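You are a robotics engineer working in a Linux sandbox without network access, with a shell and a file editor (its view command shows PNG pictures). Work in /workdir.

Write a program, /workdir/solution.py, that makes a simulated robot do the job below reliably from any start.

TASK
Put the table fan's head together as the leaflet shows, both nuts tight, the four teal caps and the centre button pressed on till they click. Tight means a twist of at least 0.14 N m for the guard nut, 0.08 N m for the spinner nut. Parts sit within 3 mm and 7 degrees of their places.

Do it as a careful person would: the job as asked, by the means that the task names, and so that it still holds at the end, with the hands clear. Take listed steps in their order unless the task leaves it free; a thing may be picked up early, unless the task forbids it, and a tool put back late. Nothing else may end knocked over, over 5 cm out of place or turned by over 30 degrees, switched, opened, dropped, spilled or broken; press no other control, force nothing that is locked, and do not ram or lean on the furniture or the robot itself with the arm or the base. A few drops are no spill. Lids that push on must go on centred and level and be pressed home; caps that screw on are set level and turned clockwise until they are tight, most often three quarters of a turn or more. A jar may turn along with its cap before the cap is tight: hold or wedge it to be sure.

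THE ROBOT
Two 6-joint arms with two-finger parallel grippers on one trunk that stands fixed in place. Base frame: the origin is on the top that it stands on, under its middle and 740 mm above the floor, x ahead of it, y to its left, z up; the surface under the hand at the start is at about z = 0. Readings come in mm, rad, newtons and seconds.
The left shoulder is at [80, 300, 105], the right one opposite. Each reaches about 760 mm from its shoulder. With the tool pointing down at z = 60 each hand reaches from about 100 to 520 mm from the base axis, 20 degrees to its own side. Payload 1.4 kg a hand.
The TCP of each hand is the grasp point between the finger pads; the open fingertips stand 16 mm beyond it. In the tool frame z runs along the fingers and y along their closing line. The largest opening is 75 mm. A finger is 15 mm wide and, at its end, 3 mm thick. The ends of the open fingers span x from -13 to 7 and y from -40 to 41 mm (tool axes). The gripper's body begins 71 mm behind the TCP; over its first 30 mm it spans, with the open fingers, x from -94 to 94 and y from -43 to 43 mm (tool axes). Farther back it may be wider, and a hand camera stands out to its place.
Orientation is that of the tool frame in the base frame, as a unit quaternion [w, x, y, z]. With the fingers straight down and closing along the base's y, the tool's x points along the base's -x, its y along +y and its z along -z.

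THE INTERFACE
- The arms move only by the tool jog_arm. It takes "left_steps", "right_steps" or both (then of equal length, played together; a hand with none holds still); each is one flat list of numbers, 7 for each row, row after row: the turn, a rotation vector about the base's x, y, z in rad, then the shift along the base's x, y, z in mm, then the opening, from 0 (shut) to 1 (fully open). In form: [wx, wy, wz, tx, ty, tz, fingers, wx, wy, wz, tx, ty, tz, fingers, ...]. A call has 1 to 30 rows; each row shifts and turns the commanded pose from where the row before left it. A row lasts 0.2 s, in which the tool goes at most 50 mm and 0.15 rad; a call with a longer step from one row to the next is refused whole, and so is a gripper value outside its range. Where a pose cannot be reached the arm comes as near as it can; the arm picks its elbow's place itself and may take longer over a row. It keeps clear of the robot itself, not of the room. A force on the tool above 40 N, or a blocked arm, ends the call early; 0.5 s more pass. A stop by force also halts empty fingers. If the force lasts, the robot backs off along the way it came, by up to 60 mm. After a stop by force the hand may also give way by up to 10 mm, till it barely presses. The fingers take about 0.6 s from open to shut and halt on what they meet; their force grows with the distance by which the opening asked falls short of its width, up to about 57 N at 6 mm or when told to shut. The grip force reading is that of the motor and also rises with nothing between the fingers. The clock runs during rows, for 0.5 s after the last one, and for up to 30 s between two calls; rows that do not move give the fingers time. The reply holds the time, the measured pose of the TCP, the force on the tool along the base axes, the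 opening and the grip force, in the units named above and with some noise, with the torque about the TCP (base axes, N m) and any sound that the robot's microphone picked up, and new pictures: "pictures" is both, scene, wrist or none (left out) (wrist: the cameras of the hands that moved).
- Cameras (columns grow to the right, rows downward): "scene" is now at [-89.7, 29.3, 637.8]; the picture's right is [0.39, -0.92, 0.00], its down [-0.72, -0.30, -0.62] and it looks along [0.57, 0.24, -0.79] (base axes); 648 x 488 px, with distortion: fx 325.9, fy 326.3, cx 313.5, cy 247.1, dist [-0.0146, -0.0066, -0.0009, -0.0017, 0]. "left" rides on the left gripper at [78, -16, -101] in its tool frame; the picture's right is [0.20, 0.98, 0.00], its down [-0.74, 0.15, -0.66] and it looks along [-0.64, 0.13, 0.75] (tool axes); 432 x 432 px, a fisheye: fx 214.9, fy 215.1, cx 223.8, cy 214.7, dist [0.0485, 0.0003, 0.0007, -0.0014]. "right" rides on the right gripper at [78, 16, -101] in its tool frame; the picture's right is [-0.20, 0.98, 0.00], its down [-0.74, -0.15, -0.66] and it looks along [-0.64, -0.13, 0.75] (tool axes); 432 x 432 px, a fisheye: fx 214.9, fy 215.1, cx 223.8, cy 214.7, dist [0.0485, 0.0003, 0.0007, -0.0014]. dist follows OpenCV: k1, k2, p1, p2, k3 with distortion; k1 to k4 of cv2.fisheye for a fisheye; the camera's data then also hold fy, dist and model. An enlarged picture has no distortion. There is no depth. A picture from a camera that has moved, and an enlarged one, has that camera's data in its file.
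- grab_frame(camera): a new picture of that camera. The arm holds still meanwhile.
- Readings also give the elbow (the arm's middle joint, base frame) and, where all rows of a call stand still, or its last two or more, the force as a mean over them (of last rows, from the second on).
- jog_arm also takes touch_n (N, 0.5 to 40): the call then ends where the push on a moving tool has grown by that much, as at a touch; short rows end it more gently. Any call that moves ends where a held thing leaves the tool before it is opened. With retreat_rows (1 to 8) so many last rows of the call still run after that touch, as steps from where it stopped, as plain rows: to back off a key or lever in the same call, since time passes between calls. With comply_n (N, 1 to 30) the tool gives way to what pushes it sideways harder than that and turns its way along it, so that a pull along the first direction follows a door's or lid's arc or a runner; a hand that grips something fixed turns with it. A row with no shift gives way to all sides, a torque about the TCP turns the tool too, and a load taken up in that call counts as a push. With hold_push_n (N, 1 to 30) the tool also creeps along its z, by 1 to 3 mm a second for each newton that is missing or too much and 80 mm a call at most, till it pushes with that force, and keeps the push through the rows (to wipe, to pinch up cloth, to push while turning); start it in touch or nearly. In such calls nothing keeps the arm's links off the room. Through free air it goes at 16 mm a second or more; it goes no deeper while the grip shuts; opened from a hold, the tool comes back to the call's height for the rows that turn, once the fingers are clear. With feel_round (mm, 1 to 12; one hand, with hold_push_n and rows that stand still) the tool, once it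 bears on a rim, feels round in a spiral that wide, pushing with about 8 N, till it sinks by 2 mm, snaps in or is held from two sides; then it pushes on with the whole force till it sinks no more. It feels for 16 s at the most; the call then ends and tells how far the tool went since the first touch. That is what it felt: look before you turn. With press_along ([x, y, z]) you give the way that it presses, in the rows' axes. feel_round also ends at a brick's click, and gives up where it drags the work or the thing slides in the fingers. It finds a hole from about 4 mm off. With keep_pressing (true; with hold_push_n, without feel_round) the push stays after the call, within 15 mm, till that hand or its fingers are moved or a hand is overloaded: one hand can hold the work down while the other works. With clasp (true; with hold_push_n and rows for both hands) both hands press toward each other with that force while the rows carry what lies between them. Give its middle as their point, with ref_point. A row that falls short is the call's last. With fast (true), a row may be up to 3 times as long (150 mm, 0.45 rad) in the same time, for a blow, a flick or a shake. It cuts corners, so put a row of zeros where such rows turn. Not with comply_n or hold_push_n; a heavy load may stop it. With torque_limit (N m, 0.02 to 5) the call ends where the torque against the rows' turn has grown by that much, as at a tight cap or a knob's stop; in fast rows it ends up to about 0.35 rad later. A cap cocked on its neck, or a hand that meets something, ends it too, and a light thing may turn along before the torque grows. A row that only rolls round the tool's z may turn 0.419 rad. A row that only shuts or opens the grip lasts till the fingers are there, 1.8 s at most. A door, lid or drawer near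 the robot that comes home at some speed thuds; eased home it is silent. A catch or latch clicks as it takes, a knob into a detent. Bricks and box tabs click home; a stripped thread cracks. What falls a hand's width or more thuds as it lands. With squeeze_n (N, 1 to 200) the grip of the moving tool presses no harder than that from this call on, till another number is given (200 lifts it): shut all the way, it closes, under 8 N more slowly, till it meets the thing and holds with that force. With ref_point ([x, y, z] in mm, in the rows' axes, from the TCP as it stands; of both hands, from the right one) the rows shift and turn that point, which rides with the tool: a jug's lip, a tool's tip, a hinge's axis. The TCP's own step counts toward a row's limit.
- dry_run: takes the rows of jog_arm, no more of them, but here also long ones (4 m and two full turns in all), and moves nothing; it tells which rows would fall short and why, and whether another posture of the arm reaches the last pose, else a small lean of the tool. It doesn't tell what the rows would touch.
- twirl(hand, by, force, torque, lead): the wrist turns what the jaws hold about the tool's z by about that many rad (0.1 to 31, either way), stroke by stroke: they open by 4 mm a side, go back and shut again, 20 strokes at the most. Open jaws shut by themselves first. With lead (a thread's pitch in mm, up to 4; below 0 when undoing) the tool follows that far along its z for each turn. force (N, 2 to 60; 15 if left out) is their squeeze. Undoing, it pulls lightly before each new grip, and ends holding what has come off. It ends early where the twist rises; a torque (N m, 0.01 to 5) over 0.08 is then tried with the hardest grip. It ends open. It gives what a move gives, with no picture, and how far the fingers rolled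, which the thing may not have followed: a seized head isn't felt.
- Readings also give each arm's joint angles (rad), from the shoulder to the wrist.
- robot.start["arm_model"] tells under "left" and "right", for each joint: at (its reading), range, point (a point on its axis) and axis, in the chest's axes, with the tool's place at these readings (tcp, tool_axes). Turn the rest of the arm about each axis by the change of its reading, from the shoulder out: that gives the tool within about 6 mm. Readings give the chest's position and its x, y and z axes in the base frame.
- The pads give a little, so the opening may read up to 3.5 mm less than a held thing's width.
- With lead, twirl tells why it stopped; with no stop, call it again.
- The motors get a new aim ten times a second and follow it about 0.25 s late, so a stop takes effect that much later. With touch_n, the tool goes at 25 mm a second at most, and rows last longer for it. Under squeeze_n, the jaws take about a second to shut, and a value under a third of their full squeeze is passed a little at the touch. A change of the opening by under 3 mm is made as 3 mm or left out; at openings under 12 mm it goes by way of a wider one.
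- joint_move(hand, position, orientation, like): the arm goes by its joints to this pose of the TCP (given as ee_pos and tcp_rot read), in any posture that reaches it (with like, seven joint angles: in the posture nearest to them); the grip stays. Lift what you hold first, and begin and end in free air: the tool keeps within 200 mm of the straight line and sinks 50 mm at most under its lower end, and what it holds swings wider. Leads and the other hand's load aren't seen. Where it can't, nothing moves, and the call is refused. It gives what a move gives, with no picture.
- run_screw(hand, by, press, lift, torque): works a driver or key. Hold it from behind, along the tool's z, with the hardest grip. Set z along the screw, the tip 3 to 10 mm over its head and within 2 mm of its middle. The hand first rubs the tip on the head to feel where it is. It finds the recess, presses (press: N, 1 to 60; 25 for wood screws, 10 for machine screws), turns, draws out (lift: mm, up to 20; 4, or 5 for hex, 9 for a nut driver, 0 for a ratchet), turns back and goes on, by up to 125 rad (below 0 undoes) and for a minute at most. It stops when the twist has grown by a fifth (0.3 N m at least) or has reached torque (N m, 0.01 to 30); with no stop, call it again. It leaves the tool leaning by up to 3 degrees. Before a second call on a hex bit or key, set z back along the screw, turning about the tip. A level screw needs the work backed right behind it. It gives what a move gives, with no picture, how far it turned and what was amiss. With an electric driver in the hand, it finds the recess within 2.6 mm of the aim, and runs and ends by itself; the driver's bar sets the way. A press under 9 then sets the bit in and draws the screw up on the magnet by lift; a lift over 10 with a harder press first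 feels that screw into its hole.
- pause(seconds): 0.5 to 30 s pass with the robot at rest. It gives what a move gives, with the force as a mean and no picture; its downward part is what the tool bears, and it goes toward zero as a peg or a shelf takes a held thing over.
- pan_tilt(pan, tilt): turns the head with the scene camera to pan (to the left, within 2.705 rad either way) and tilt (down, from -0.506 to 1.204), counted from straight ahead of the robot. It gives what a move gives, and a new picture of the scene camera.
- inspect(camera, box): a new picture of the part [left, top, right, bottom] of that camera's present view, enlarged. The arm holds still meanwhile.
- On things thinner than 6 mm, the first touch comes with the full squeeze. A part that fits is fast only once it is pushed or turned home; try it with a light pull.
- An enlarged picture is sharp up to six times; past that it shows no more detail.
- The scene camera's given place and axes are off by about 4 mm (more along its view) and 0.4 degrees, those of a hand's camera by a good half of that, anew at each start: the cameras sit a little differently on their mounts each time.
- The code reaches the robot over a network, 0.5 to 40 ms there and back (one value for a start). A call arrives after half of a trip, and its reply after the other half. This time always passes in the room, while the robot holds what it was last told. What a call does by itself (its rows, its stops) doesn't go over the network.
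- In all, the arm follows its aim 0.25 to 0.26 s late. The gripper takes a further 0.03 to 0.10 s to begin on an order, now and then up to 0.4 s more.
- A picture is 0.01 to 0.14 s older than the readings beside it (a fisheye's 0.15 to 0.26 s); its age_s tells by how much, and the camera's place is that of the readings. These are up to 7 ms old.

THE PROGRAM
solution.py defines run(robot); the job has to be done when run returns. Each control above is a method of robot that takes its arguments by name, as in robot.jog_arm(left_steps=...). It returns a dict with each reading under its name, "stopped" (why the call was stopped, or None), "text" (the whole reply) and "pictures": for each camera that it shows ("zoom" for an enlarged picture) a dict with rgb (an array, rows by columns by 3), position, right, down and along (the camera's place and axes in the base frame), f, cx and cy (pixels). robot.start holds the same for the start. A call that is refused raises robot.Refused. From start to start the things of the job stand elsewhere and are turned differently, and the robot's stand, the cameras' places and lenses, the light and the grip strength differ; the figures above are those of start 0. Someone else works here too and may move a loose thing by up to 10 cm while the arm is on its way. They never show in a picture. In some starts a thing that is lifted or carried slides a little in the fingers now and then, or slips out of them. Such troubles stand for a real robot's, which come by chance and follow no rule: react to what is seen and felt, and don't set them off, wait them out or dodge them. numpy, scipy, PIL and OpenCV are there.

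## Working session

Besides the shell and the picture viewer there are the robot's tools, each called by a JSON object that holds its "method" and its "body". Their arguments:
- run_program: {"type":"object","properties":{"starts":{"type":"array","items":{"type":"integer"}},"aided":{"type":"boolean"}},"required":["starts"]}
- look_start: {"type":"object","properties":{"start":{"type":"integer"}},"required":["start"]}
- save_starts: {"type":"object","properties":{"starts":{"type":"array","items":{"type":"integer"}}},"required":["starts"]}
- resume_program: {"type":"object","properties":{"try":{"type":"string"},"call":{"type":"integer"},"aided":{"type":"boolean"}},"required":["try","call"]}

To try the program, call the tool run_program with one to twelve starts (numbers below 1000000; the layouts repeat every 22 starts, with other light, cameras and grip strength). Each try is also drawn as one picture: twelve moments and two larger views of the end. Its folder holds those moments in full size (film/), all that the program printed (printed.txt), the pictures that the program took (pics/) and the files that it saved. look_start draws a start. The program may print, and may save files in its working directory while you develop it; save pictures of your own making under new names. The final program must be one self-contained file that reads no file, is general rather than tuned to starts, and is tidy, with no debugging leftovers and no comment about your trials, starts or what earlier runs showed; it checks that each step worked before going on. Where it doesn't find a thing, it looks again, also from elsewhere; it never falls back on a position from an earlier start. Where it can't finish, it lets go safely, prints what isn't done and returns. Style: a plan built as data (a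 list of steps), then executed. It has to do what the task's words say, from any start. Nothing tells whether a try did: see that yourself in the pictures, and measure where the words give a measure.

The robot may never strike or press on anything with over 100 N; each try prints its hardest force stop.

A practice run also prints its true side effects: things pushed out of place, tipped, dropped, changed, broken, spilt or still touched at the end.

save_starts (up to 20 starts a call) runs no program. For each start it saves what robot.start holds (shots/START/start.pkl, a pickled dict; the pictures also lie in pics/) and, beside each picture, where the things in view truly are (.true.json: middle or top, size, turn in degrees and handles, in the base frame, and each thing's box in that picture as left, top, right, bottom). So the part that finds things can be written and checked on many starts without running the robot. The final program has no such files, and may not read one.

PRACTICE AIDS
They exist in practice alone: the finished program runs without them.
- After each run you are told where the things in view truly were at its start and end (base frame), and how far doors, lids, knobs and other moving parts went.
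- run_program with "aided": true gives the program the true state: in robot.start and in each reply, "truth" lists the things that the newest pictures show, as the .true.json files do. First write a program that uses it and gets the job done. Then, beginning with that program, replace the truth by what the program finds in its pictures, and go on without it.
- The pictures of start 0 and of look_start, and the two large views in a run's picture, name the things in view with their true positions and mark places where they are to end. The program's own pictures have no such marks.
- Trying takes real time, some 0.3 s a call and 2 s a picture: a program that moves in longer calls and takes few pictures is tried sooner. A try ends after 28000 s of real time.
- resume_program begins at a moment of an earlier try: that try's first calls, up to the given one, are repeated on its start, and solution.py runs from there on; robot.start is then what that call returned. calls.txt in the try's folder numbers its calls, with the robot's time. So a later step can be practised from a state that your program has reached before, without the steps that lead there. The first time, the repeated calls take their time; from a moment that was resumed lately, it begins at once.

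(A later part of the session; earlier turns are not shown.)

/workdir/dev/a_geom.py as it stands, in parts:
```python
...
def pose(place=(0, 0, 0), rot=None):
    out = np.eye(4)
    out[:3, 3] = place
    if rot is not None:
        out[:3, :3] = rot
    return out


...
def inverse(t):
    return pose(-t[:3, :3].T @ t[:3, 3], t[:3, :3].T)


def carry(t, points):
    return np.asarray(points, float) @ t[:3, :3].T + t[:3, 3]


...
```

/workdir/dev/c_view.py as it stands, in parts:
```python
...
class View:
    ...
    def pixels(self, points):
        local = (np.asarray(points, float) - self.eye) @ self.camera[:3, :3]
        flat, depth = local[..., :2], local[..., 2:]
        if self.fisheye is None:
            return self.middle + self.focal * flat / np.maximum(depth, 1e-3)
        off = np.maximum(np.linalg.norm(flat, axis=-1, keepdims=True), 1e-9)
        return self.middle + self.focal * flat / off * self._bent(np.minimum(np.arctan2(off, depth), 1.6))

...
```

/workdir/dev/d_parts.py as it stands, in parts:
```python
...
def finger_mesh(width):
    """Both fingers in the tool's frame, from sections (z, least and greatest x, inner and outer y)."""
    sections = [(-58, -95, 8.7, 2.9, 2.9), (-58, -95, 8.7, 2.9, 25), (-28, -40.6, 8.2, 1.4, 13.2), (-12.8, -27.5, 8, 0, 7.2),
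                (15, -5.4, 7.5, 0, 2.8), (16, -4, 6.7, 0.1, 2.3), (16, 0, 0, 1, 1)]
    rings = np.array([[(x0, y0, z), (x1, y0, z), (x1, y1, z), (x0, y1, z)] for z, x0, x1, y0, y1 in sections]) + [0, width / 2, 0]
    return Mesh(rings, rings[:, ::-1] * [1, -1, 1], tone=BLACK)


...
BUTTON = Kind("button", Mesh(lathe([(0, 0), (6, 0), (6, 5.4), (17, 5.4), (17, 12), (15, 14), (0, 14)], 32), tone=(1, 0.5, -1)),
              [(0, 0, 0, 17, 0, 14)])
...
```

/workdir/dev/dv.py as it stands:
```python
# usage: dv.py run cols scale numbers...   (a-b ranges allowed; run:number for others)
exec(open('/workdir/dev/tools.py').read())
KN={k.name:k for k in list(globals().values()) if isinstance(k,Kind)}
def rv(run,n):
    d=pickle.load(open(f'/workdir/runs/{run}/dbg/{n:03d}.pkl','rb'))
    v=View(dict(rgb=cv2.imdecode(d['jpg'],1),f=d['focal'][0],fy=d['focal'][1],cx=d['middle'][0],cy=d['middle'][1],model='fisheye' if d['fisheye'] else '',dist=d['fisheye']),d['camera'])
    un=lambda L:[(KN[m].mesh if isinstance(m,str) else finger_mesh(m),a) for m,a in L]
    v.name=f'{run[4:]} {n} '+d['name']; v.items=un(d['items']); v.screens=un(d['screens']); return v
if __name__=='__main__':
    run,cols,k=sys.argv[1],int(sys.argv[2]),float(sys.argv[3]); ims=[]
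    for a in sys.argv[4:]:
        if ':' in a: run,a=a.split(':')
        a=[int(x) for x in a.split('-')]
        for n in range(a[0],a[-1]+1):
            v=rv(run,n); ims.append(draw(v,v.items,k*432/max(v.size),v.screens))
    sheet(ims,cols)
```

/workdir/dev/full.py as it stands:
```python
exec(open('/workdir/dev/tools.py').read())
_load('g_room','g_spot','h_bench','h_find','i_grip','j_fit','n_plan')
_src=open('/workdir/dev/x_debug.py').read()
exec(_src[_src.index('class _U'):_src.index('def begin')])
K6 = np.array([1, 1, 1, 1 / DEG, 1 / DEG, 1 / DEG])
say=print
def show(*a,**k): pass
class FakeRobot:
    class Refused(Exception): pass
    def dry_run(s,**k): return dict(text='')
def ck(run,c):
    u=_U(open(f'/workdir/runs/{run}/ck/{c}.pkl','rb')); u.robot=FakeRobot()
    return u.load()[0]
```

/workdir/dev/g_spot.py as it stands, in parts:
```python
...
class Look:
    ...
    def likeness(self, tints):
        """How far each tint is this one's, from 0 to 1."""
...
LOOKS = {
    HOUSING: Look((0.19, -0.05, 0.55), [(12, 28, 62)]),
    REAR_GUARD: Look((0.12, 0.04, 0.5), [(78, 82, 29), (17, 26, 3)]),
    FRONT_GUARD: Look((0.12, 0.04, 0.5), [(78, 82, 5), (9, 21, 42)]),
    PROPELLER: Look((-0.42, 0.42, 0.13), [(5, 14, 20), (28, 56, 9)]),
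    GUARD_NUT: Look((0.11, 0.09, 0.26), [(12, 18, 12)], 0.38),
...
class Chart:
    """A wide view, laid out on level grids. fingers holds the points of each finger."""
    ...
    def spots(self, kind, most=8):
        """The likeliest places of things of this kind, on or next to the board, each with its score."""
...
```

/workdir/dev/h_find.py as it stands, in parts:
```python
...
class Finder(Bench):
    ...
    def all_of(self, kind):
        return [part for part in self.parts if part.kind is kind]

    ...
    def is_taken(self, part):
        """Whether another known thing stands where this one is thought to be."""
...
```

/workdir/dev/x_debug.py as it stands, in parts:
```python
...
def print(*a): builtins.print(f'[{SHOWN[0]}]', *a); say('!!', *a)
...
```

```bash
cd /workdir/runs; grep -n "button" 046_start13/log.txt | cut -c1-170 | head -40; cd ../dev; cat h_find.py
```

```text
49:[44] spot button 0.64 [194.00 318.00 11.00]
50:[45]  lying button 0.15 270 [196.07 313.92 12.11] [2.07 -4.08 1.11 0.12 -0.05 -2.59]
448:[256] == press the centre button on call 822 t1186 wall2484 cpu124
449:[256] way button merit 29.9 [91.51 0.00] elbow 2.52 z 5.2
450:[257]  lying button 0.20 239 [197.04 306.94 8.97] [0.73 -7.83 2.01 -0.59 1.72 0.41]
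451:[271] !! press the centre button on: the button is not to be seen
452:[271] == press the centre button on call 886 t1241 wall2537 cpu127
453:[271] way button merit 29.9 [91.51 0.00] elbow 2.52 z 5.2
454:[272]  lying button 0.17 241 [197.04 307.48 7.43] [0.73 -7.29 0.48 -0.68 2.30 1.08]
455:[286] !! press the centre button on: the button is not to be seen
456:[286] == press the centre button on call 956 t1301 wall2597 cpu131
457:[286] way button merit 29.9 [91.51 0.00] elbow 2.52 z 5.2
458:[287]  lying button 0.16 241 [197.27 307.23 8.50] [0.96 -7.55 1.55 -0.49 0.99 -0.10]
459:[301] !! press the centre button on: the button is not to be seen
460:[301] == press the centre button on call 1026 t1363 wall2652 cpu134
461:[301] way button merit 29.9 [91.51 0.00] elbow 2.52 z 5.2
462:[302]  lying button 0.18 241 [196.92 307.33 8.55] [0.61 -7.44 1.60 -0.20 1.90 -0.61]
463:[316] !! press the centre button on: the button is not to be seen
464:[316] == press the centre button on call 1096 t1423 wall2704 cpu138
465:[316] way button merit 29.9 [91.51 0.00] elbow 2.52 z 5.2
466:[317]  lying button 0.17 243 [197.04 306.64 9.28] [0.73 -8.13 2.32 -0.56 1.96 0.75]
467:[331] !! press the centre button on: the button is not to be seen
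468:[331] == press the centre button on call 1165 t1482 wall2767 cpu141
469:[331] way button merit 29.9 [91.51 0.00] elbow 2.52 z 5.2
470:[332]  lying button 0.17 238 [197.37 307.26 7.93] [1.06 -7.51 0.98 -1.23 4.60 4.14]
471:[346] !! press the centre button on: the button is not to be seen
473:[347] !! Not done: press the centre button on


# ---------------------------------------------------------------- finding the parts

COUNTS = {REAR_GUARD: 1, FRONT_GUARD: 1, PROPELLER: 1, GUARD_NUT: 1, BUTTON: 1, SPINNER_NUT: 1, CAP: 4, STAND: 1, SPACER: 1}
LOOKOUTS = [(490, -8), (340, -20), (200, -50), (170, -12)]
SPARE_LOOKOUTS = [(340, 2), (470, -22), (420, -35), (270, -35), (180, -70), (180, 15), (490, 3)]
CALIBRATION_STANCES = [(-110, 100, 165, 0, 25), (-10, 0, 160, 0, 35), (0, 0, 145, 40, 35), (0, 0, 145, -40, 35), (0, 0, 180, 0, 50),
                       (-45, 0, 130, 0, 18), (65, -15, 170, 15, 45), (-75, 40, 100, -30, 25), (-60, -50, 130, 35, 28)]
UNCALIBRATED = (10, 10, 10, 0.1, 0.1, 0.1)
DEPTHS = (0, -0.03, 0.03, -0.06, 0.06)


class Finder(Bench):
    """Finds the parts, and the arm's own errors."""

    def __init__(self, robot):
        super().__init__(robot)
        self.bare = np.zeros(GRID.shape[:2], bool)

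    def all_of(self, kind):
        return [part for part in self.parts if part.kind is kind]

    def charts(self, lookouts):
        """A chart from each lookout (distance from the arm's base, bearing in degrees) that the hand can get to."""
        hand = self.hand
        for distance, bearing in lookouts:
            distance = np.clip(distance, 170, 490)
            height, lean = (np.interp(distance, (170, 200, 340, 490), row) for row in ((150, 168, 168, 175), (5, 10, 10, 30)))
            hand.opening = 0.0
            try:
                self.travel(gripping(np.r_[self.arm.pivots[0, :2], height] + distance * heading(bearing * DEG), bearing * DEG, lean * DEG))
            except Trouble as trouble:
                say('lookout', distance, bearing, trouble)
                continue
            chart = Chart(hand.frame(), carry(hand.at, finger_mesh(hand.width).points).reshape(2, -1, 3))
            show(chart.view, [part.screen for part in self.parts], f'lookout {distance:.0f} {bearing:.0f}')
            yield chart

    def find_housing(self):
        for chart in self.charts([(300, -15)] + LOOKOUTS + SPARE_LOOKOUTS):
            for score, place in chart.spots(HOUSING, 3):
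                part = Part(HOUSING, pose(place))
                guesses = [at for start in deepened(part.at, chart.view.eye, DEPTHS) for at in turned(start, HOUSING, 12)]
                fit, _ = self.sight(part, 40, UNCALIBRATED, guesses)
                say('housing', f'{score:.2f} {fit.quality:.2f}', place, fit.at[:3, 3], yaw_of(fit.at) / DEG)
                if fit.quality > LOOKS[HOUSING].trusted:
                    part.at = upright(np.r_[fit.at[:2, 3], BOARD], yaw_of(fit.at))
                    self.housing, self.parts = part, [part]
                    return
        raise Trouble("the housing is not to be seen")

    def find_fingers(self):
        """Corrects the camera's mount by where the fingers show in its pictures; tells whether they did."""
        hand, mesh, sigma = self.hand, finger_mesh(self.hand.width), (3, 3, 3, 1e-5, 1e-5, 1e-5)
        tips = [carry(hand.at, [(x, side * (hand.width / 2 + 3), z) for x in (-20, 7) for z in (-20, 16)]) for side in (-1, 1)]
        both, *each = [hand.zoom(points) for points in (np.vstack(tips), *tips)]
        fit = locate(both, mesh, deepened(hand.at, both.eye, (0, -0.02, 0.02)), 6, sigma)
        fit = refine(each, mesh, fit.at, hand.at, sigma, reaches=(8, 6, 4, 3))
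        for view in each: show(view, [(mesh, fit.at)], "fingers", fit)
        say('fingers', f'{fit.quality:.2f}', gap(fit.at, hand.at)[:3])
        if fit.quality > 0.35:
            hand.mount = inverse(fit.at) @ both.camera
        return fit.quality > 0.35

    def calibrate(self):
        """Learns the arm's errors from the housing, seen in several postures."""
        hand, housing, fingers_found = self.hand, self.housing, False
        out, hand.opening = heading(self.arm.bearing(housing.place)), FULL_OPENING
        for along, beside, height, swing, lean in CALIBRATION_STANCES:
            point = housing.place + along * out + beside * np.cross(UP, out) + height * UP
            try:
                self.travel(gripping(point, self.arm.bearing(point) + swing * DEG, lean * DEG))
            except Trouble as trouble:
                say('stance', trouble)
                continue
            fingers_found = fingers_found or self.find_fingers()
            learnt = len(self.arm.sightings)
            guesses = deepened(housing.at, (hand.at @ hand.mount)[:3, 3], DEPTHS if learnt < 3 else (0,))
            fit, view = self.sight(housing, 6 if learnt >= 3 else 16 if learnt else 30, UNCALIBRATED, guesses)
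            say(' cal', f'{fit.quality:.2f}', gap(fit.at, housing.at) * K6)
            if fit.quality > 0.45:
                self.arm.learn(view.joints, view.read, fit, housing.at)
        if len(self.arm.sightings) < 6 or not fingers_found:
            raise Trouble("too few pictures show the housing and the fingers clearly")
        housing.at = self.arm.anchor() @ housing.at

    def is_taken(self, part):
        """Whether another known thing stands where this one is thought to be."""
        middle = part.ball[0][None]
        for other in self.others(part):
            if {part.kind, other.kind} not in ({BUTTON, STAND}, {SPACER, PEG}):
                rings = other.rings()
                rings = rings[rings[:, 4] < BOARD + 40] * [1, 1, 0, 1, 0, 1] + [0, 0, 0, 0, 0, 30]
                if clearance(middle, rings) < 0.6 * min(part.kind.radius, 20):
                    return True
        return False

    def recognise(self, part, chart, near=None):
        """Looks for the part in the chart, wherever no other known thing stands; tells whether it was found."""
        spots = chart.spots(part.kind)
        if near is not None:
            spots.sort(key=lambda spot: np.linalg.norm(spot[1] - near) / 400 - spot[0])
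        tried = 0
        for score, place in spots:
            part.at = pose(place)
            if tried < 3 and not self.is_taken(part):
                tried += 1
                say('spot', part.kind.name, f'{score:.2f}', place)
                if (self.sight_lying(part, 6 + 0.15 * part.kind.radius) or score > 0.5 and self.sight_tipped(part)) and not self.is_taken(part):
                    return True
        return False

    def sight_tipped(self, part):
        """Finds a small part that lies tipped at about its place; tells whether it did."""
        if part.kind not in (BUTTON, CAP, SPINNER_NUT):
            return False
        middle, centred = part.ball[0], pose(-UP * part.kind.height / 2)
        guesses = [pose(middle, turn(heading(way) * tilt * DEG)) @ centred
                   for tilt in (25, 45, 65, 90) for way in np.arange(12) * 30 * DEG]
        fit, _ = self.sight(part, 14, TIPPED, guesses, level=True)
        say(' tipped', f'{fit.quality:.2f}', fit.count, fit.at[:3, 3], tilt_of(fit.at) / DEG)
        if fit.quality < LOOKS[part.kind].trusted + 0.1 or fit.count < 25:
            return False
        part.at = fit.at
        return True

    def missing(self):
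        return [kind for kind, count in COUNTS.items() if len(self.all_of(kind)) < count]

    def survey(self):
        """Finds all the parts, and the bare stretches of the board."""
        for number, chart in enumerate(self.charts(LOOKOUTS + SPARE_LOOKOUTS), 1):
            self.bare |= chart.bare > 0.5
            for kind in self.missing():
                while kind in self.missing() and self.recognise(part := Part(kind, np.eye(4)), chart):
                    self.parts.append(part)
            if number >= len(LOOKOUTS) and set(self.missing()) <= {STAND}:
                return
        raise Trouble("not to be seen: " + ", ".join(kind.name for kind in self.missing() if kind is not STAND))

    def search(self, part):
        """Finds a part again that is not where it was."""
        last = part.at
        distance, bearing = np.linalg.norm((part.place - self.arm.pivots[0])[:2]), self.arm.bearing(part.place) / DEG
        nearby = [(distance - 30, bearing), (distance - 110, bearing + 12), (distance + 30, bearing - 12)]
        for chart in self.charts(nearby + LOOKOUTS + SPARE_LOOKOUTS):
            if self.recognise(part, chart, last[:3, 3]):
                return
            part.at = last
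        raise Trouble(f"the {part.kind.name} is not to be seen")
```

```bash
cd /workdir/dev; grep -n "" ../runs/046_start13/log.txt | sed -n 47,54p | cut -c1-150; python dv.py 046_start13 4 0.75 44 45 46 257 258 259 260 261; cp ../pics/m.png ../pics/m1.png; cat g_spot.py
```

```text
47:[42] spot ring stand 0.83 [244.00 238.00 11.00]
48:[43]  lying ring stand 0.56 171 [244.97 239.29 10.22] [0.97 1.29 -0.78 -0.03 0.01 1.43]
49:[44] spot button 0.64 [194.00 318.00 11.00]
50:[45]  lying button 0.15 270 [196.07 313.92 12.11] [2.07 -4.08 1.11 0.12 -0.05 -2.59]
51:[46]  tipped 0.97 191 [196.31 314.77 6.95] 46.24209831935293
52:[46] == clear the way for the guards call 83 t52 wall130 cpu10
53:[46] aside guard nut [480.19 203.98 10.68] [470.00 260.00 11.00]
54:[46] way guard nut merit 36.0 [-12.87 30.00] elbow 1.81 z 3.5


# ---------------------------------------------------------------- spotting things from afar

CELL = 2.0
GRID = np.stack(np.meshgrid(np.arange(0, 1000, CELL), np.arange(-200, 560, CELL), indexing="ij"), -1)


class Look:
    """How a kind shows: its tint against the board (log ratios of red and of blue to green, and of the brightness),
    the bands that bear it (inner and outer radius, height), the quality of a fit that can be trusted, and the heights
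    over the board at which it may stand."""

    def __init__(self, tint, bands, trusted=0.5, feet=(0.0,)):
        self.tint, self.bands, self.trusted, self.feet = np.array(tint), bands, trusted, feet

    def likeness(self, tints):
        """How far each tint is this one's, from 0 to 1."""
        strength = math.hypot(*self.tint[:2])
        spread = np.array([0.04 + 0.2 * strength] * 2 + [0.25 + 0.4 * strength])
        own, tints = self.tint / spread, tints / spread
        share = np.clip(tints @ own / (own @ own), 0, 1.3)
        return (np.minimum(share, 1) ** 2 * np.exp(-((tints - share[..., None] * own) ** 2).sum(-1) / 2)).astype(np.float32)


LOOKS = {
    HOUSING: Look((0.19, -0.05, 0.55), [(12, 28, 62)]),
    REAR_GUARD: Look((0.12, 0.04, 0.5), [(78, 82, 29), (17, 26, 3)]),
    FRONT_GUARD: Look((0.12, 0.04, 0.5), [(78, 82, 5), (9, 21, 42)]),
    PROPELLER: Look((-0.42, 0.42, 0.13), [(5, 14, 20), (28, 56, 9)]),
    GUARD_NUT: Look((0.11, 0.09, 0.26), [(12, 18, 12)], 0.38),
    SPINNER_NUT: Look((0.72, -0.62, 0.13), [(0, 10, 13)]),
    BUTTON: Look((0.36, -0.73, 0.39), [(0, 14, 13)]),
    STAND: Look((0.37, -0.28, 0.34), [(8, 12, 8)]),
    CAP: Look((-0.62, 0.06, 0.05), [(0, 5.5, 12)]),
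    SPACER: Look((0.12, 0.08, -0.6), [(0, 6, 6)], 0.4, (PEG_SHOULDER, 0.0)),
}


def tints_of(rgb, blur):
    red, green, blue = np.moveaxis(np.log(cv2.GaussianBlur(rgb.astype(np.float32), (0, 0), blur) + 4), -1, 0)
    return np.dstack([red - green, blue - green, (red + green + blue) / 3])


def band_mean(image, inner, outer):
    span = np.arange(-math.ceil(outer / CELL), math.ceil(outer / CELL) + 1) * CELL
    radius = np.hypot(*np.meshgrid(span, span))
    kernel = ((radius >= inner) & (radius <= outer)).astype(np.float32)
    return cv2.filter2D(image, -1, kernel / kernel.sum(), borderType=cv2.BORDER_CONSTANT)


class Chart:
    """A wide view, laid out on level grids. fingers holds the points of each finger."""

    RANGE = 440.0

    def __init__(self, view, fingers):
        self.view, self.levels = view, {}
        pixels = np.dstack(np.indices(view.rgb.shape[:2])[::-1])
        self.free = view.shows(pixels).astype(np.uint8)
        for finger in view.pixels(fingers):
            cv2.fillConvexPoly(self.free, cv2.convexHull(finger.astype(np.int32)), 0)
            self.free[int(np.percentile(finger[:, 1], 80)):] = 0
        self.free = cv2.erode(self.free, np.ones((7, 7), np.uint8)).astype(np.float32)
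        self.near = np.linalg.norm(GRID - view.eye[:2], axis=-1) < self.RANGE
        ground = np.linalg.norm(view.on_level(pixels, BOARD) - view.eye, axis=-1) < self.RANGE
        tints = tints_of(view.rgb, 2.5)[ground & (self.free > 0)]
        board = np.median(tints[np.argsort(tints[:, 0] + tints[:, 1])[:len(tints) // 5]], 0)
        board = np.median(tints[np.abs(tints - board)[:, :2].max(1) < 0.08], 0)
        self.tints = tints_of(view.rgb, 0.7) - board
        self.bare = (np.abs(self.laid(tints_of(view.rgb, 1.7) - board, BOARD)[..., :2]).max(-1) < 0.07) * self.seen(BOARD)

    def laid(self, image, z):
        if z not in self.levels:
            self.levels[z] = self.view.pixels(np.dstack([GRID, np.full(GRID.shape[:2], z)]))
        return sample(image, self.levels[z])

    def seen(self, z):
        return self.laid(self.free, z) * self.near

    def spots(self, kind, most=8):
        """The likeliest places of things of this kind, on or next to the board, each with its score."""
        look = LOOKS[kind]
        like, foot = look.likeness(self.tints) * self.free, BOARD + look.feet[0]
        score = 1.0
        for inner, outer, height in look.bands:
            seen = band_mean(self.seen(foot + height), inner, outer)
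            score = score * band_mean(self.laid(like, foot + height) * self.near, inner, outer).clip(0) / np.maximum(seen, 0.75)
        around = np.minimum(self.laid(like, foot), self.laid(like, foot + look.bands[0][2]))
        edge = max(outer for _, outer, _ in look.bands) * 1.15 + 4
        score = score ** (1 / len(look.bands)) - band_mean(around, edge, edge + 8)
        score *= np.minimum(band_mean(self.bare, kind.radius, kind.radius + 24) / 0.15, 1) * (GRID[..., 1] > OWN_SIDE)
        found = []
        while len(found) < most and score.max() > 0.3:
            cell = np.unravel_index(np.argmax(score), score.shape)
            found.append((float(score[cell]), np.r_[GRID[cell], foot]))
            score[np.linalg.norm(GRID - GRID[cell], axis=-1) < min(1.8 * kind.radius, 45) + 3] = 0
        return found
```

View /workdir/pics/m1.png

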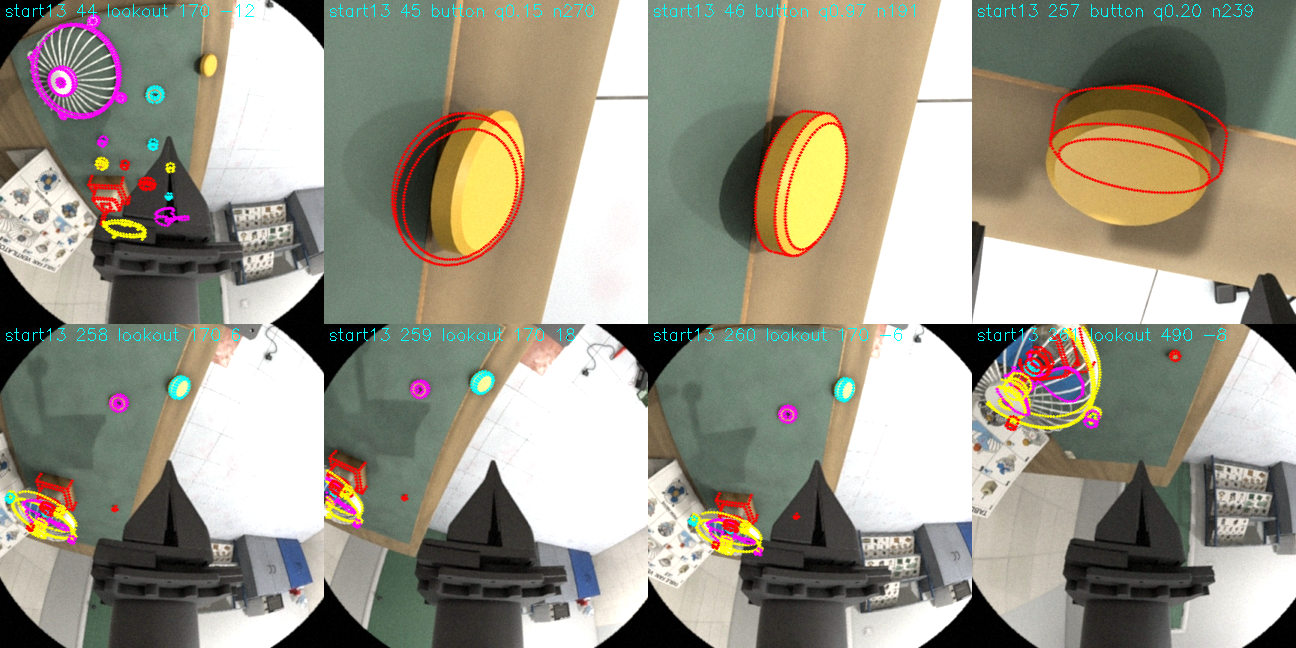

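```bash
cd /workdir/dev; cat > t10.py <<'EOF'
exec(open('full.py').read())
exec(open('dv.py').read().split("if __name__")[0].split("\n",2)[2])
b=ck('046_start13',886)
for n in (44,258,259,260):
    v=rv('046_start13',n)
    tool=v.camera@inverse(b.hand.mount)
    ch=Chart(v,carry(tool,finger_mesh(0.1).points).reshape(2,-1,3))
    sp=ch.spots(BUTTON)
    print(n,[(round(s,2),p) for s,p in sp])
    px=v.pixels(np.array([196,318,13.])).astype(int); print(px,ch.tints[px[1],px[0]],ch.free[px[1],px[0]], LOOKS[BUTTON].likeness(ch.tints)[px[1],px[0]], v.rgb[px[1],px[0]])
    for s,p in sp:
        part=b.all_of(BUTTON)[0]; part.at=pose(p); print(b.is_taken(part))
EOF
python t10.py
```

```text
44 [(0.62, array([194., 318.,  11.]))]
[275  86] [ 0.34 -0.6   0.5 ] 1.0 0.6860995 [222 182  86]
False
258 []
[236  83] [ 0.3  -0.29  0.68] 1.0 0.14942938 [226 194 128]
259 []
[208  76] [ 0.31 -0.33  0.66] 1.0 0.19378702 [227 193 123]
260 []
[259  86] [ 0.3  -0.26  0.71] 1.0 0.11788434 [245 210 142]
```

```bash
cd /workdir/runs; for s in 0 2 3 7 8 10 11 12 13 15 16 17; do echo -n "$s: "; awk '/== put the rear guard/{p=1} /== start the guard nut/{p=0} p' 046_start$s/log.txt | grep -E ' over|on rear|feel' | sed -E 's/ t[0-9]+ tip.*//; s/\[[0-9]+\] +//; s/feel.*/F/' | tr '\n' '|' | cut -c1-330; echo; awk '/== put the front guard/{p=1} /== press cap 1/{p=0} p' 046_start$s/log.txt | grep -E 'host' | sed -E 's/.* (-?[0-9.]+)\]/\1/' | tr '\n' ' '; echo; done
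```

```text
0: over [0.57 -0.47 47.62] yaw 0.1|over [0.28 -0.30 10.90] yaw 0.0|over [-0.70 0.23 1.66] yaw 0.2|F|F|F|F|F|F|F|F|F|F|over [0.03 0.19 0.48] yaw -1.9|on rear guard 0.62 [-0.23 0.34 0.45] tilt 0.1 yaw -1.7|

0.55 0.19 0.03 0.15 
2: over [-0.47 -1.71 48.79] yaw -0.1|over [-0.54 -0.56 8.94] yaw -0.1|over [3.50 -0.60 2.47] yaw -0.2|F|F|F|F|over [-0.18 0.09 0.77] yaw -0.3|on rear guard 0.59 [0.03 0.49 0.76] tilt 0.3 yaw -0.1|

0.48 0.23 -0.01 0.11 
3: over [-1.06 -0.75 49.15] yaw -0.2|over [-0.39 0.61 11.17] yaw 0.0|over [0.11 0.05 0.29] yaw -0.0|on rear guard 0.63 [0.29 0.12 1.46] tilt 0.2 yaw -0.0|

0.65 0.19 0.02 0.01 -0.02 -0.14 
7: over [-0.10 -0.11 48.97] yaw 0.1|over [0.53 1.06 9.86] yaw -0.2|over [-0.14 -0.19 -0.06] yaw 0.1|on rear guard 0.63 [0.27 0.18 0.23] tilt 0.1 yaw 0.2|

0.42 0.19 0.16 0.03 
8: over [-0.37 -0.58 49.35] yaw -0.2|over [-0.20 -0.55 9.95] yaw -0.2|over [0.28 -0.25 -0.02] yaw -0.3|on rear guard 0.67 [0.30 -0.24 0.16] tilt 0.1 yaw -0.5|

0.21 0.20 0.01 -0.03 0.08 
10: over [-0.56 0.13 49.50] yaw 0.3|over [-1.48 1.65 10.51] yaw 0.2|over [0.51 -0.91 3.20] yaw -0.5|F|F|F|F|F|F|F|F|F|F|over [0.26 0.21 0.45] yaw -1.4|on rear guard 0.55 [0.24 0.18 0.31] tilt 0.4 yaw -1.5|

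0.41 0.31 0.23 0.18 
11: over [-1.35 -1.16 46.90] yaw 0.0|over [-0.52 1.47 8.17] yaw 0.1|over [0.69 -1.02 3.23] yaw -0.2|F|F|F|F|F|F|F|F|F|F|over [-0.05 -0.03 0.63] yaw -1.5|on rear guard 0.52 [0.19 0.05 0.75] tilt 0.5 yaw -1.3|

0.49 0.10 0.18 0.24 0.08 -0.19 0.07 
12: over [0.08 -0.93 49.82] yaw 0.1|over [0.07 0.20 9.26] yaw -0.1|over [0.43 -0.36 0.37] yaw 0.1|on rear guard 0.63 [0.38 -0.20 0.37] tilt 0.1 yaw 0.1|

0.15 0.06 -0.02 -0.00 0.05 0.02 
13: over [1.31 -1.32 47.10] yaw 0.1|over [-1.08 0.23 11.09] yaw -0.4|over [0.22 0.04 0.39] yaw 0.4|on rear guard 0.56 [0.46 0.01 0.44] tilt 0.1 yaw 0.5|

0.40 0.13 0.23 0.21 0.10 -0.08 
15: over [-0.87 0.36 48.92] yaw 0.1|over [-1.08 -0.81 10.17] yaw -0.2|over [-0.46 0.31 0.44] yaw 0.2|on rear guard 0.60 [-0.63 0.52 1.07] tilt 0.1 yaw 0.3|

0.19 0.20 0.23 
16: over [0.11 0.13 48.28] yaw 0.2|over [-0.42 -0.20 11.22] yaw -0.0|over [0.27 -0.01 0.34] yaw 0.1|on rear guard 0.56 [0.33 0.06 0.27] tilt 0.2 yaw 0.0|

0.64 0.37 0.10 -0.13 0.08 
17: over [0.64 -1.01 48.36] yaw 0.4|over [-0.06 0.97 11.55] yaw 0.3|over [1.21 -1.24 3.24] yaw -0.7|F|F|F|F|F|F|F|F|F|F|over [-0.03 0.06 0.39] yaw -1.7|on rear guard 0.60 [-0.16 0.27 0.23] tilt 0.1 yaw -1.7|

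0.28 0.28 0.13 0.13 
```

```bash
cd /workdir/dev; mkdir -p old046; cp [a-n]_*.py old046/; cat ed.py; head -60 a_geom.py; grep -n "drop" [a-n]_*.py x_debug.py
```

```text
def sub(f,a,b,n=1):
    s=open(f).read(); assert s.count(a)>=1,(f,a); open(f,'w').write(s.replace(a,b) if n==0 else s.replace(a,b,n))
def between(f,a,b,new):
    s=open(f).read(); i=s.index(a); j=s.index(b,i) if b else len(s); open(f,'w').write(s[:i]+new+s[j:])
"""Puts the head of a table fan together with the left arm and its hand camera.

Lengths are in mm and angles in rad; a pose is a 4 x 4 matrix.
"""
import itertools
import math

import cv2
import numpy as np
from scipy.spatial.transform import Rotation

DEG = math.pi / 180
UP = np.array([0.0, 0.0, 1.0])


# ---------------------------------------------------------------- geometry

def skew(v):
    return np.array([[0, -v[2], v[1]], [v[2], 0, -v[0]], [-v[1], v[0], 0]], float)


def turn(v):
    """Rotation matrix of a rotation vector."""
    angle = math.sqrt(v[0] ** 2 + v[1] ** 2 + v[2] ** 2)
    if angle < 1e-12:
        return np.eye(3)
    k = skew(v) / angle
    return np.eye(3) + math.sin(angle) * k + (1 - math.cos(angle)) * k @ k


def turn_of(rot):
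    """Rotation vector of a rotation matrix."""
    v = np.array([rot[2, 1] - rot[1, 2], rot[0, 2] - rot[2, 0], rot[1, 0] - rot[0, 1]]) / 2
    sin, cos = np.linalg.norm(v), (rot[0, 0] + rot[1, 1] + rot[2, 2] - 1) / 2
    if cos < -0.9:
        return Rotation.from_matrix(rot[:3, :3]).as_rotvec()
    return v if sin < 1e-9 else v * math.atan2(sin, cos) / sin


def pose(place=(0, 0, 0), rot=None):
    out = np.eye(4)
    out[:3, 3] = place
    if rot is not None:
        out[:3, :3] = rot
    return out


def upright(place, yaw=0.0):
    return pose(place, turn([0, 0, yaw]))


def inverse(t):
    return pose(-t[:3, :3].T @ t[:3, 3], t[:3, :3].T)


def carry(t, points):
    return np.asarray(points, float) @ t[:3, :3].T + t[:3, 3]


def nudged(t, step):
i_grip.py:37:    it lies by itself at the height rest, and from the height drop on it may be let go. turns are the angles at which
i_grip.py:41:    def __init__(self, host, place, gates, rest=0.0, drop=None, push=2.0, turns=(), swing=0.0):
i_grip.py:42:        self.host, self.local, self.gates, self.rest, self.drop, self.push = host, pose(place), gates, rest, drop or rest, push
i_grip.py:85:        for tool in (seat.at @ upright(seat.drop * UP, angle) @ inverse(in_hand) for angle in turns):
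i_grip.py:86:            merit = self.merit(tool, seat.rise - seat.drop, points, rings, -1 - 2 * ease, seat.swing, 0.03 - 0.15 * ease)
i_grip.py:87:            view = clearance(np.linspace(carry(tool, TIP), (tool @ self.hand.mount)[:3, 3], 30)[4:] - seat.drop * UP, rings, 4.0)
i_grip.py:89:                ways.append((merit + 1.5 * (view - 4), shifted(tool, -seat.drop * UP)))
j_fit.py:84:        if there[2, 3] > floor + 1 and floor == seat.drop:
j_fit.py:96:        for (gate, within), floor in zip(seat.gates, [below + 3 for below, _ in seat.gates[1:]] + [seat.drop]):
j_fit.py:239:            down = shifted(hand.at, (seat.rest - seat.drop) * UP)
j_fit.py:249:            self.confirm(part, seat, seat.rest, seat.drop)
n_plan.py:35:        *[(f"press cap {number} on", fitter.snap_cap_on, Seat(rear, PIN_PLACES[pin] + 37 * UP, [(11, 0.6)], rest=1.4, drop=6.0), 18)
```

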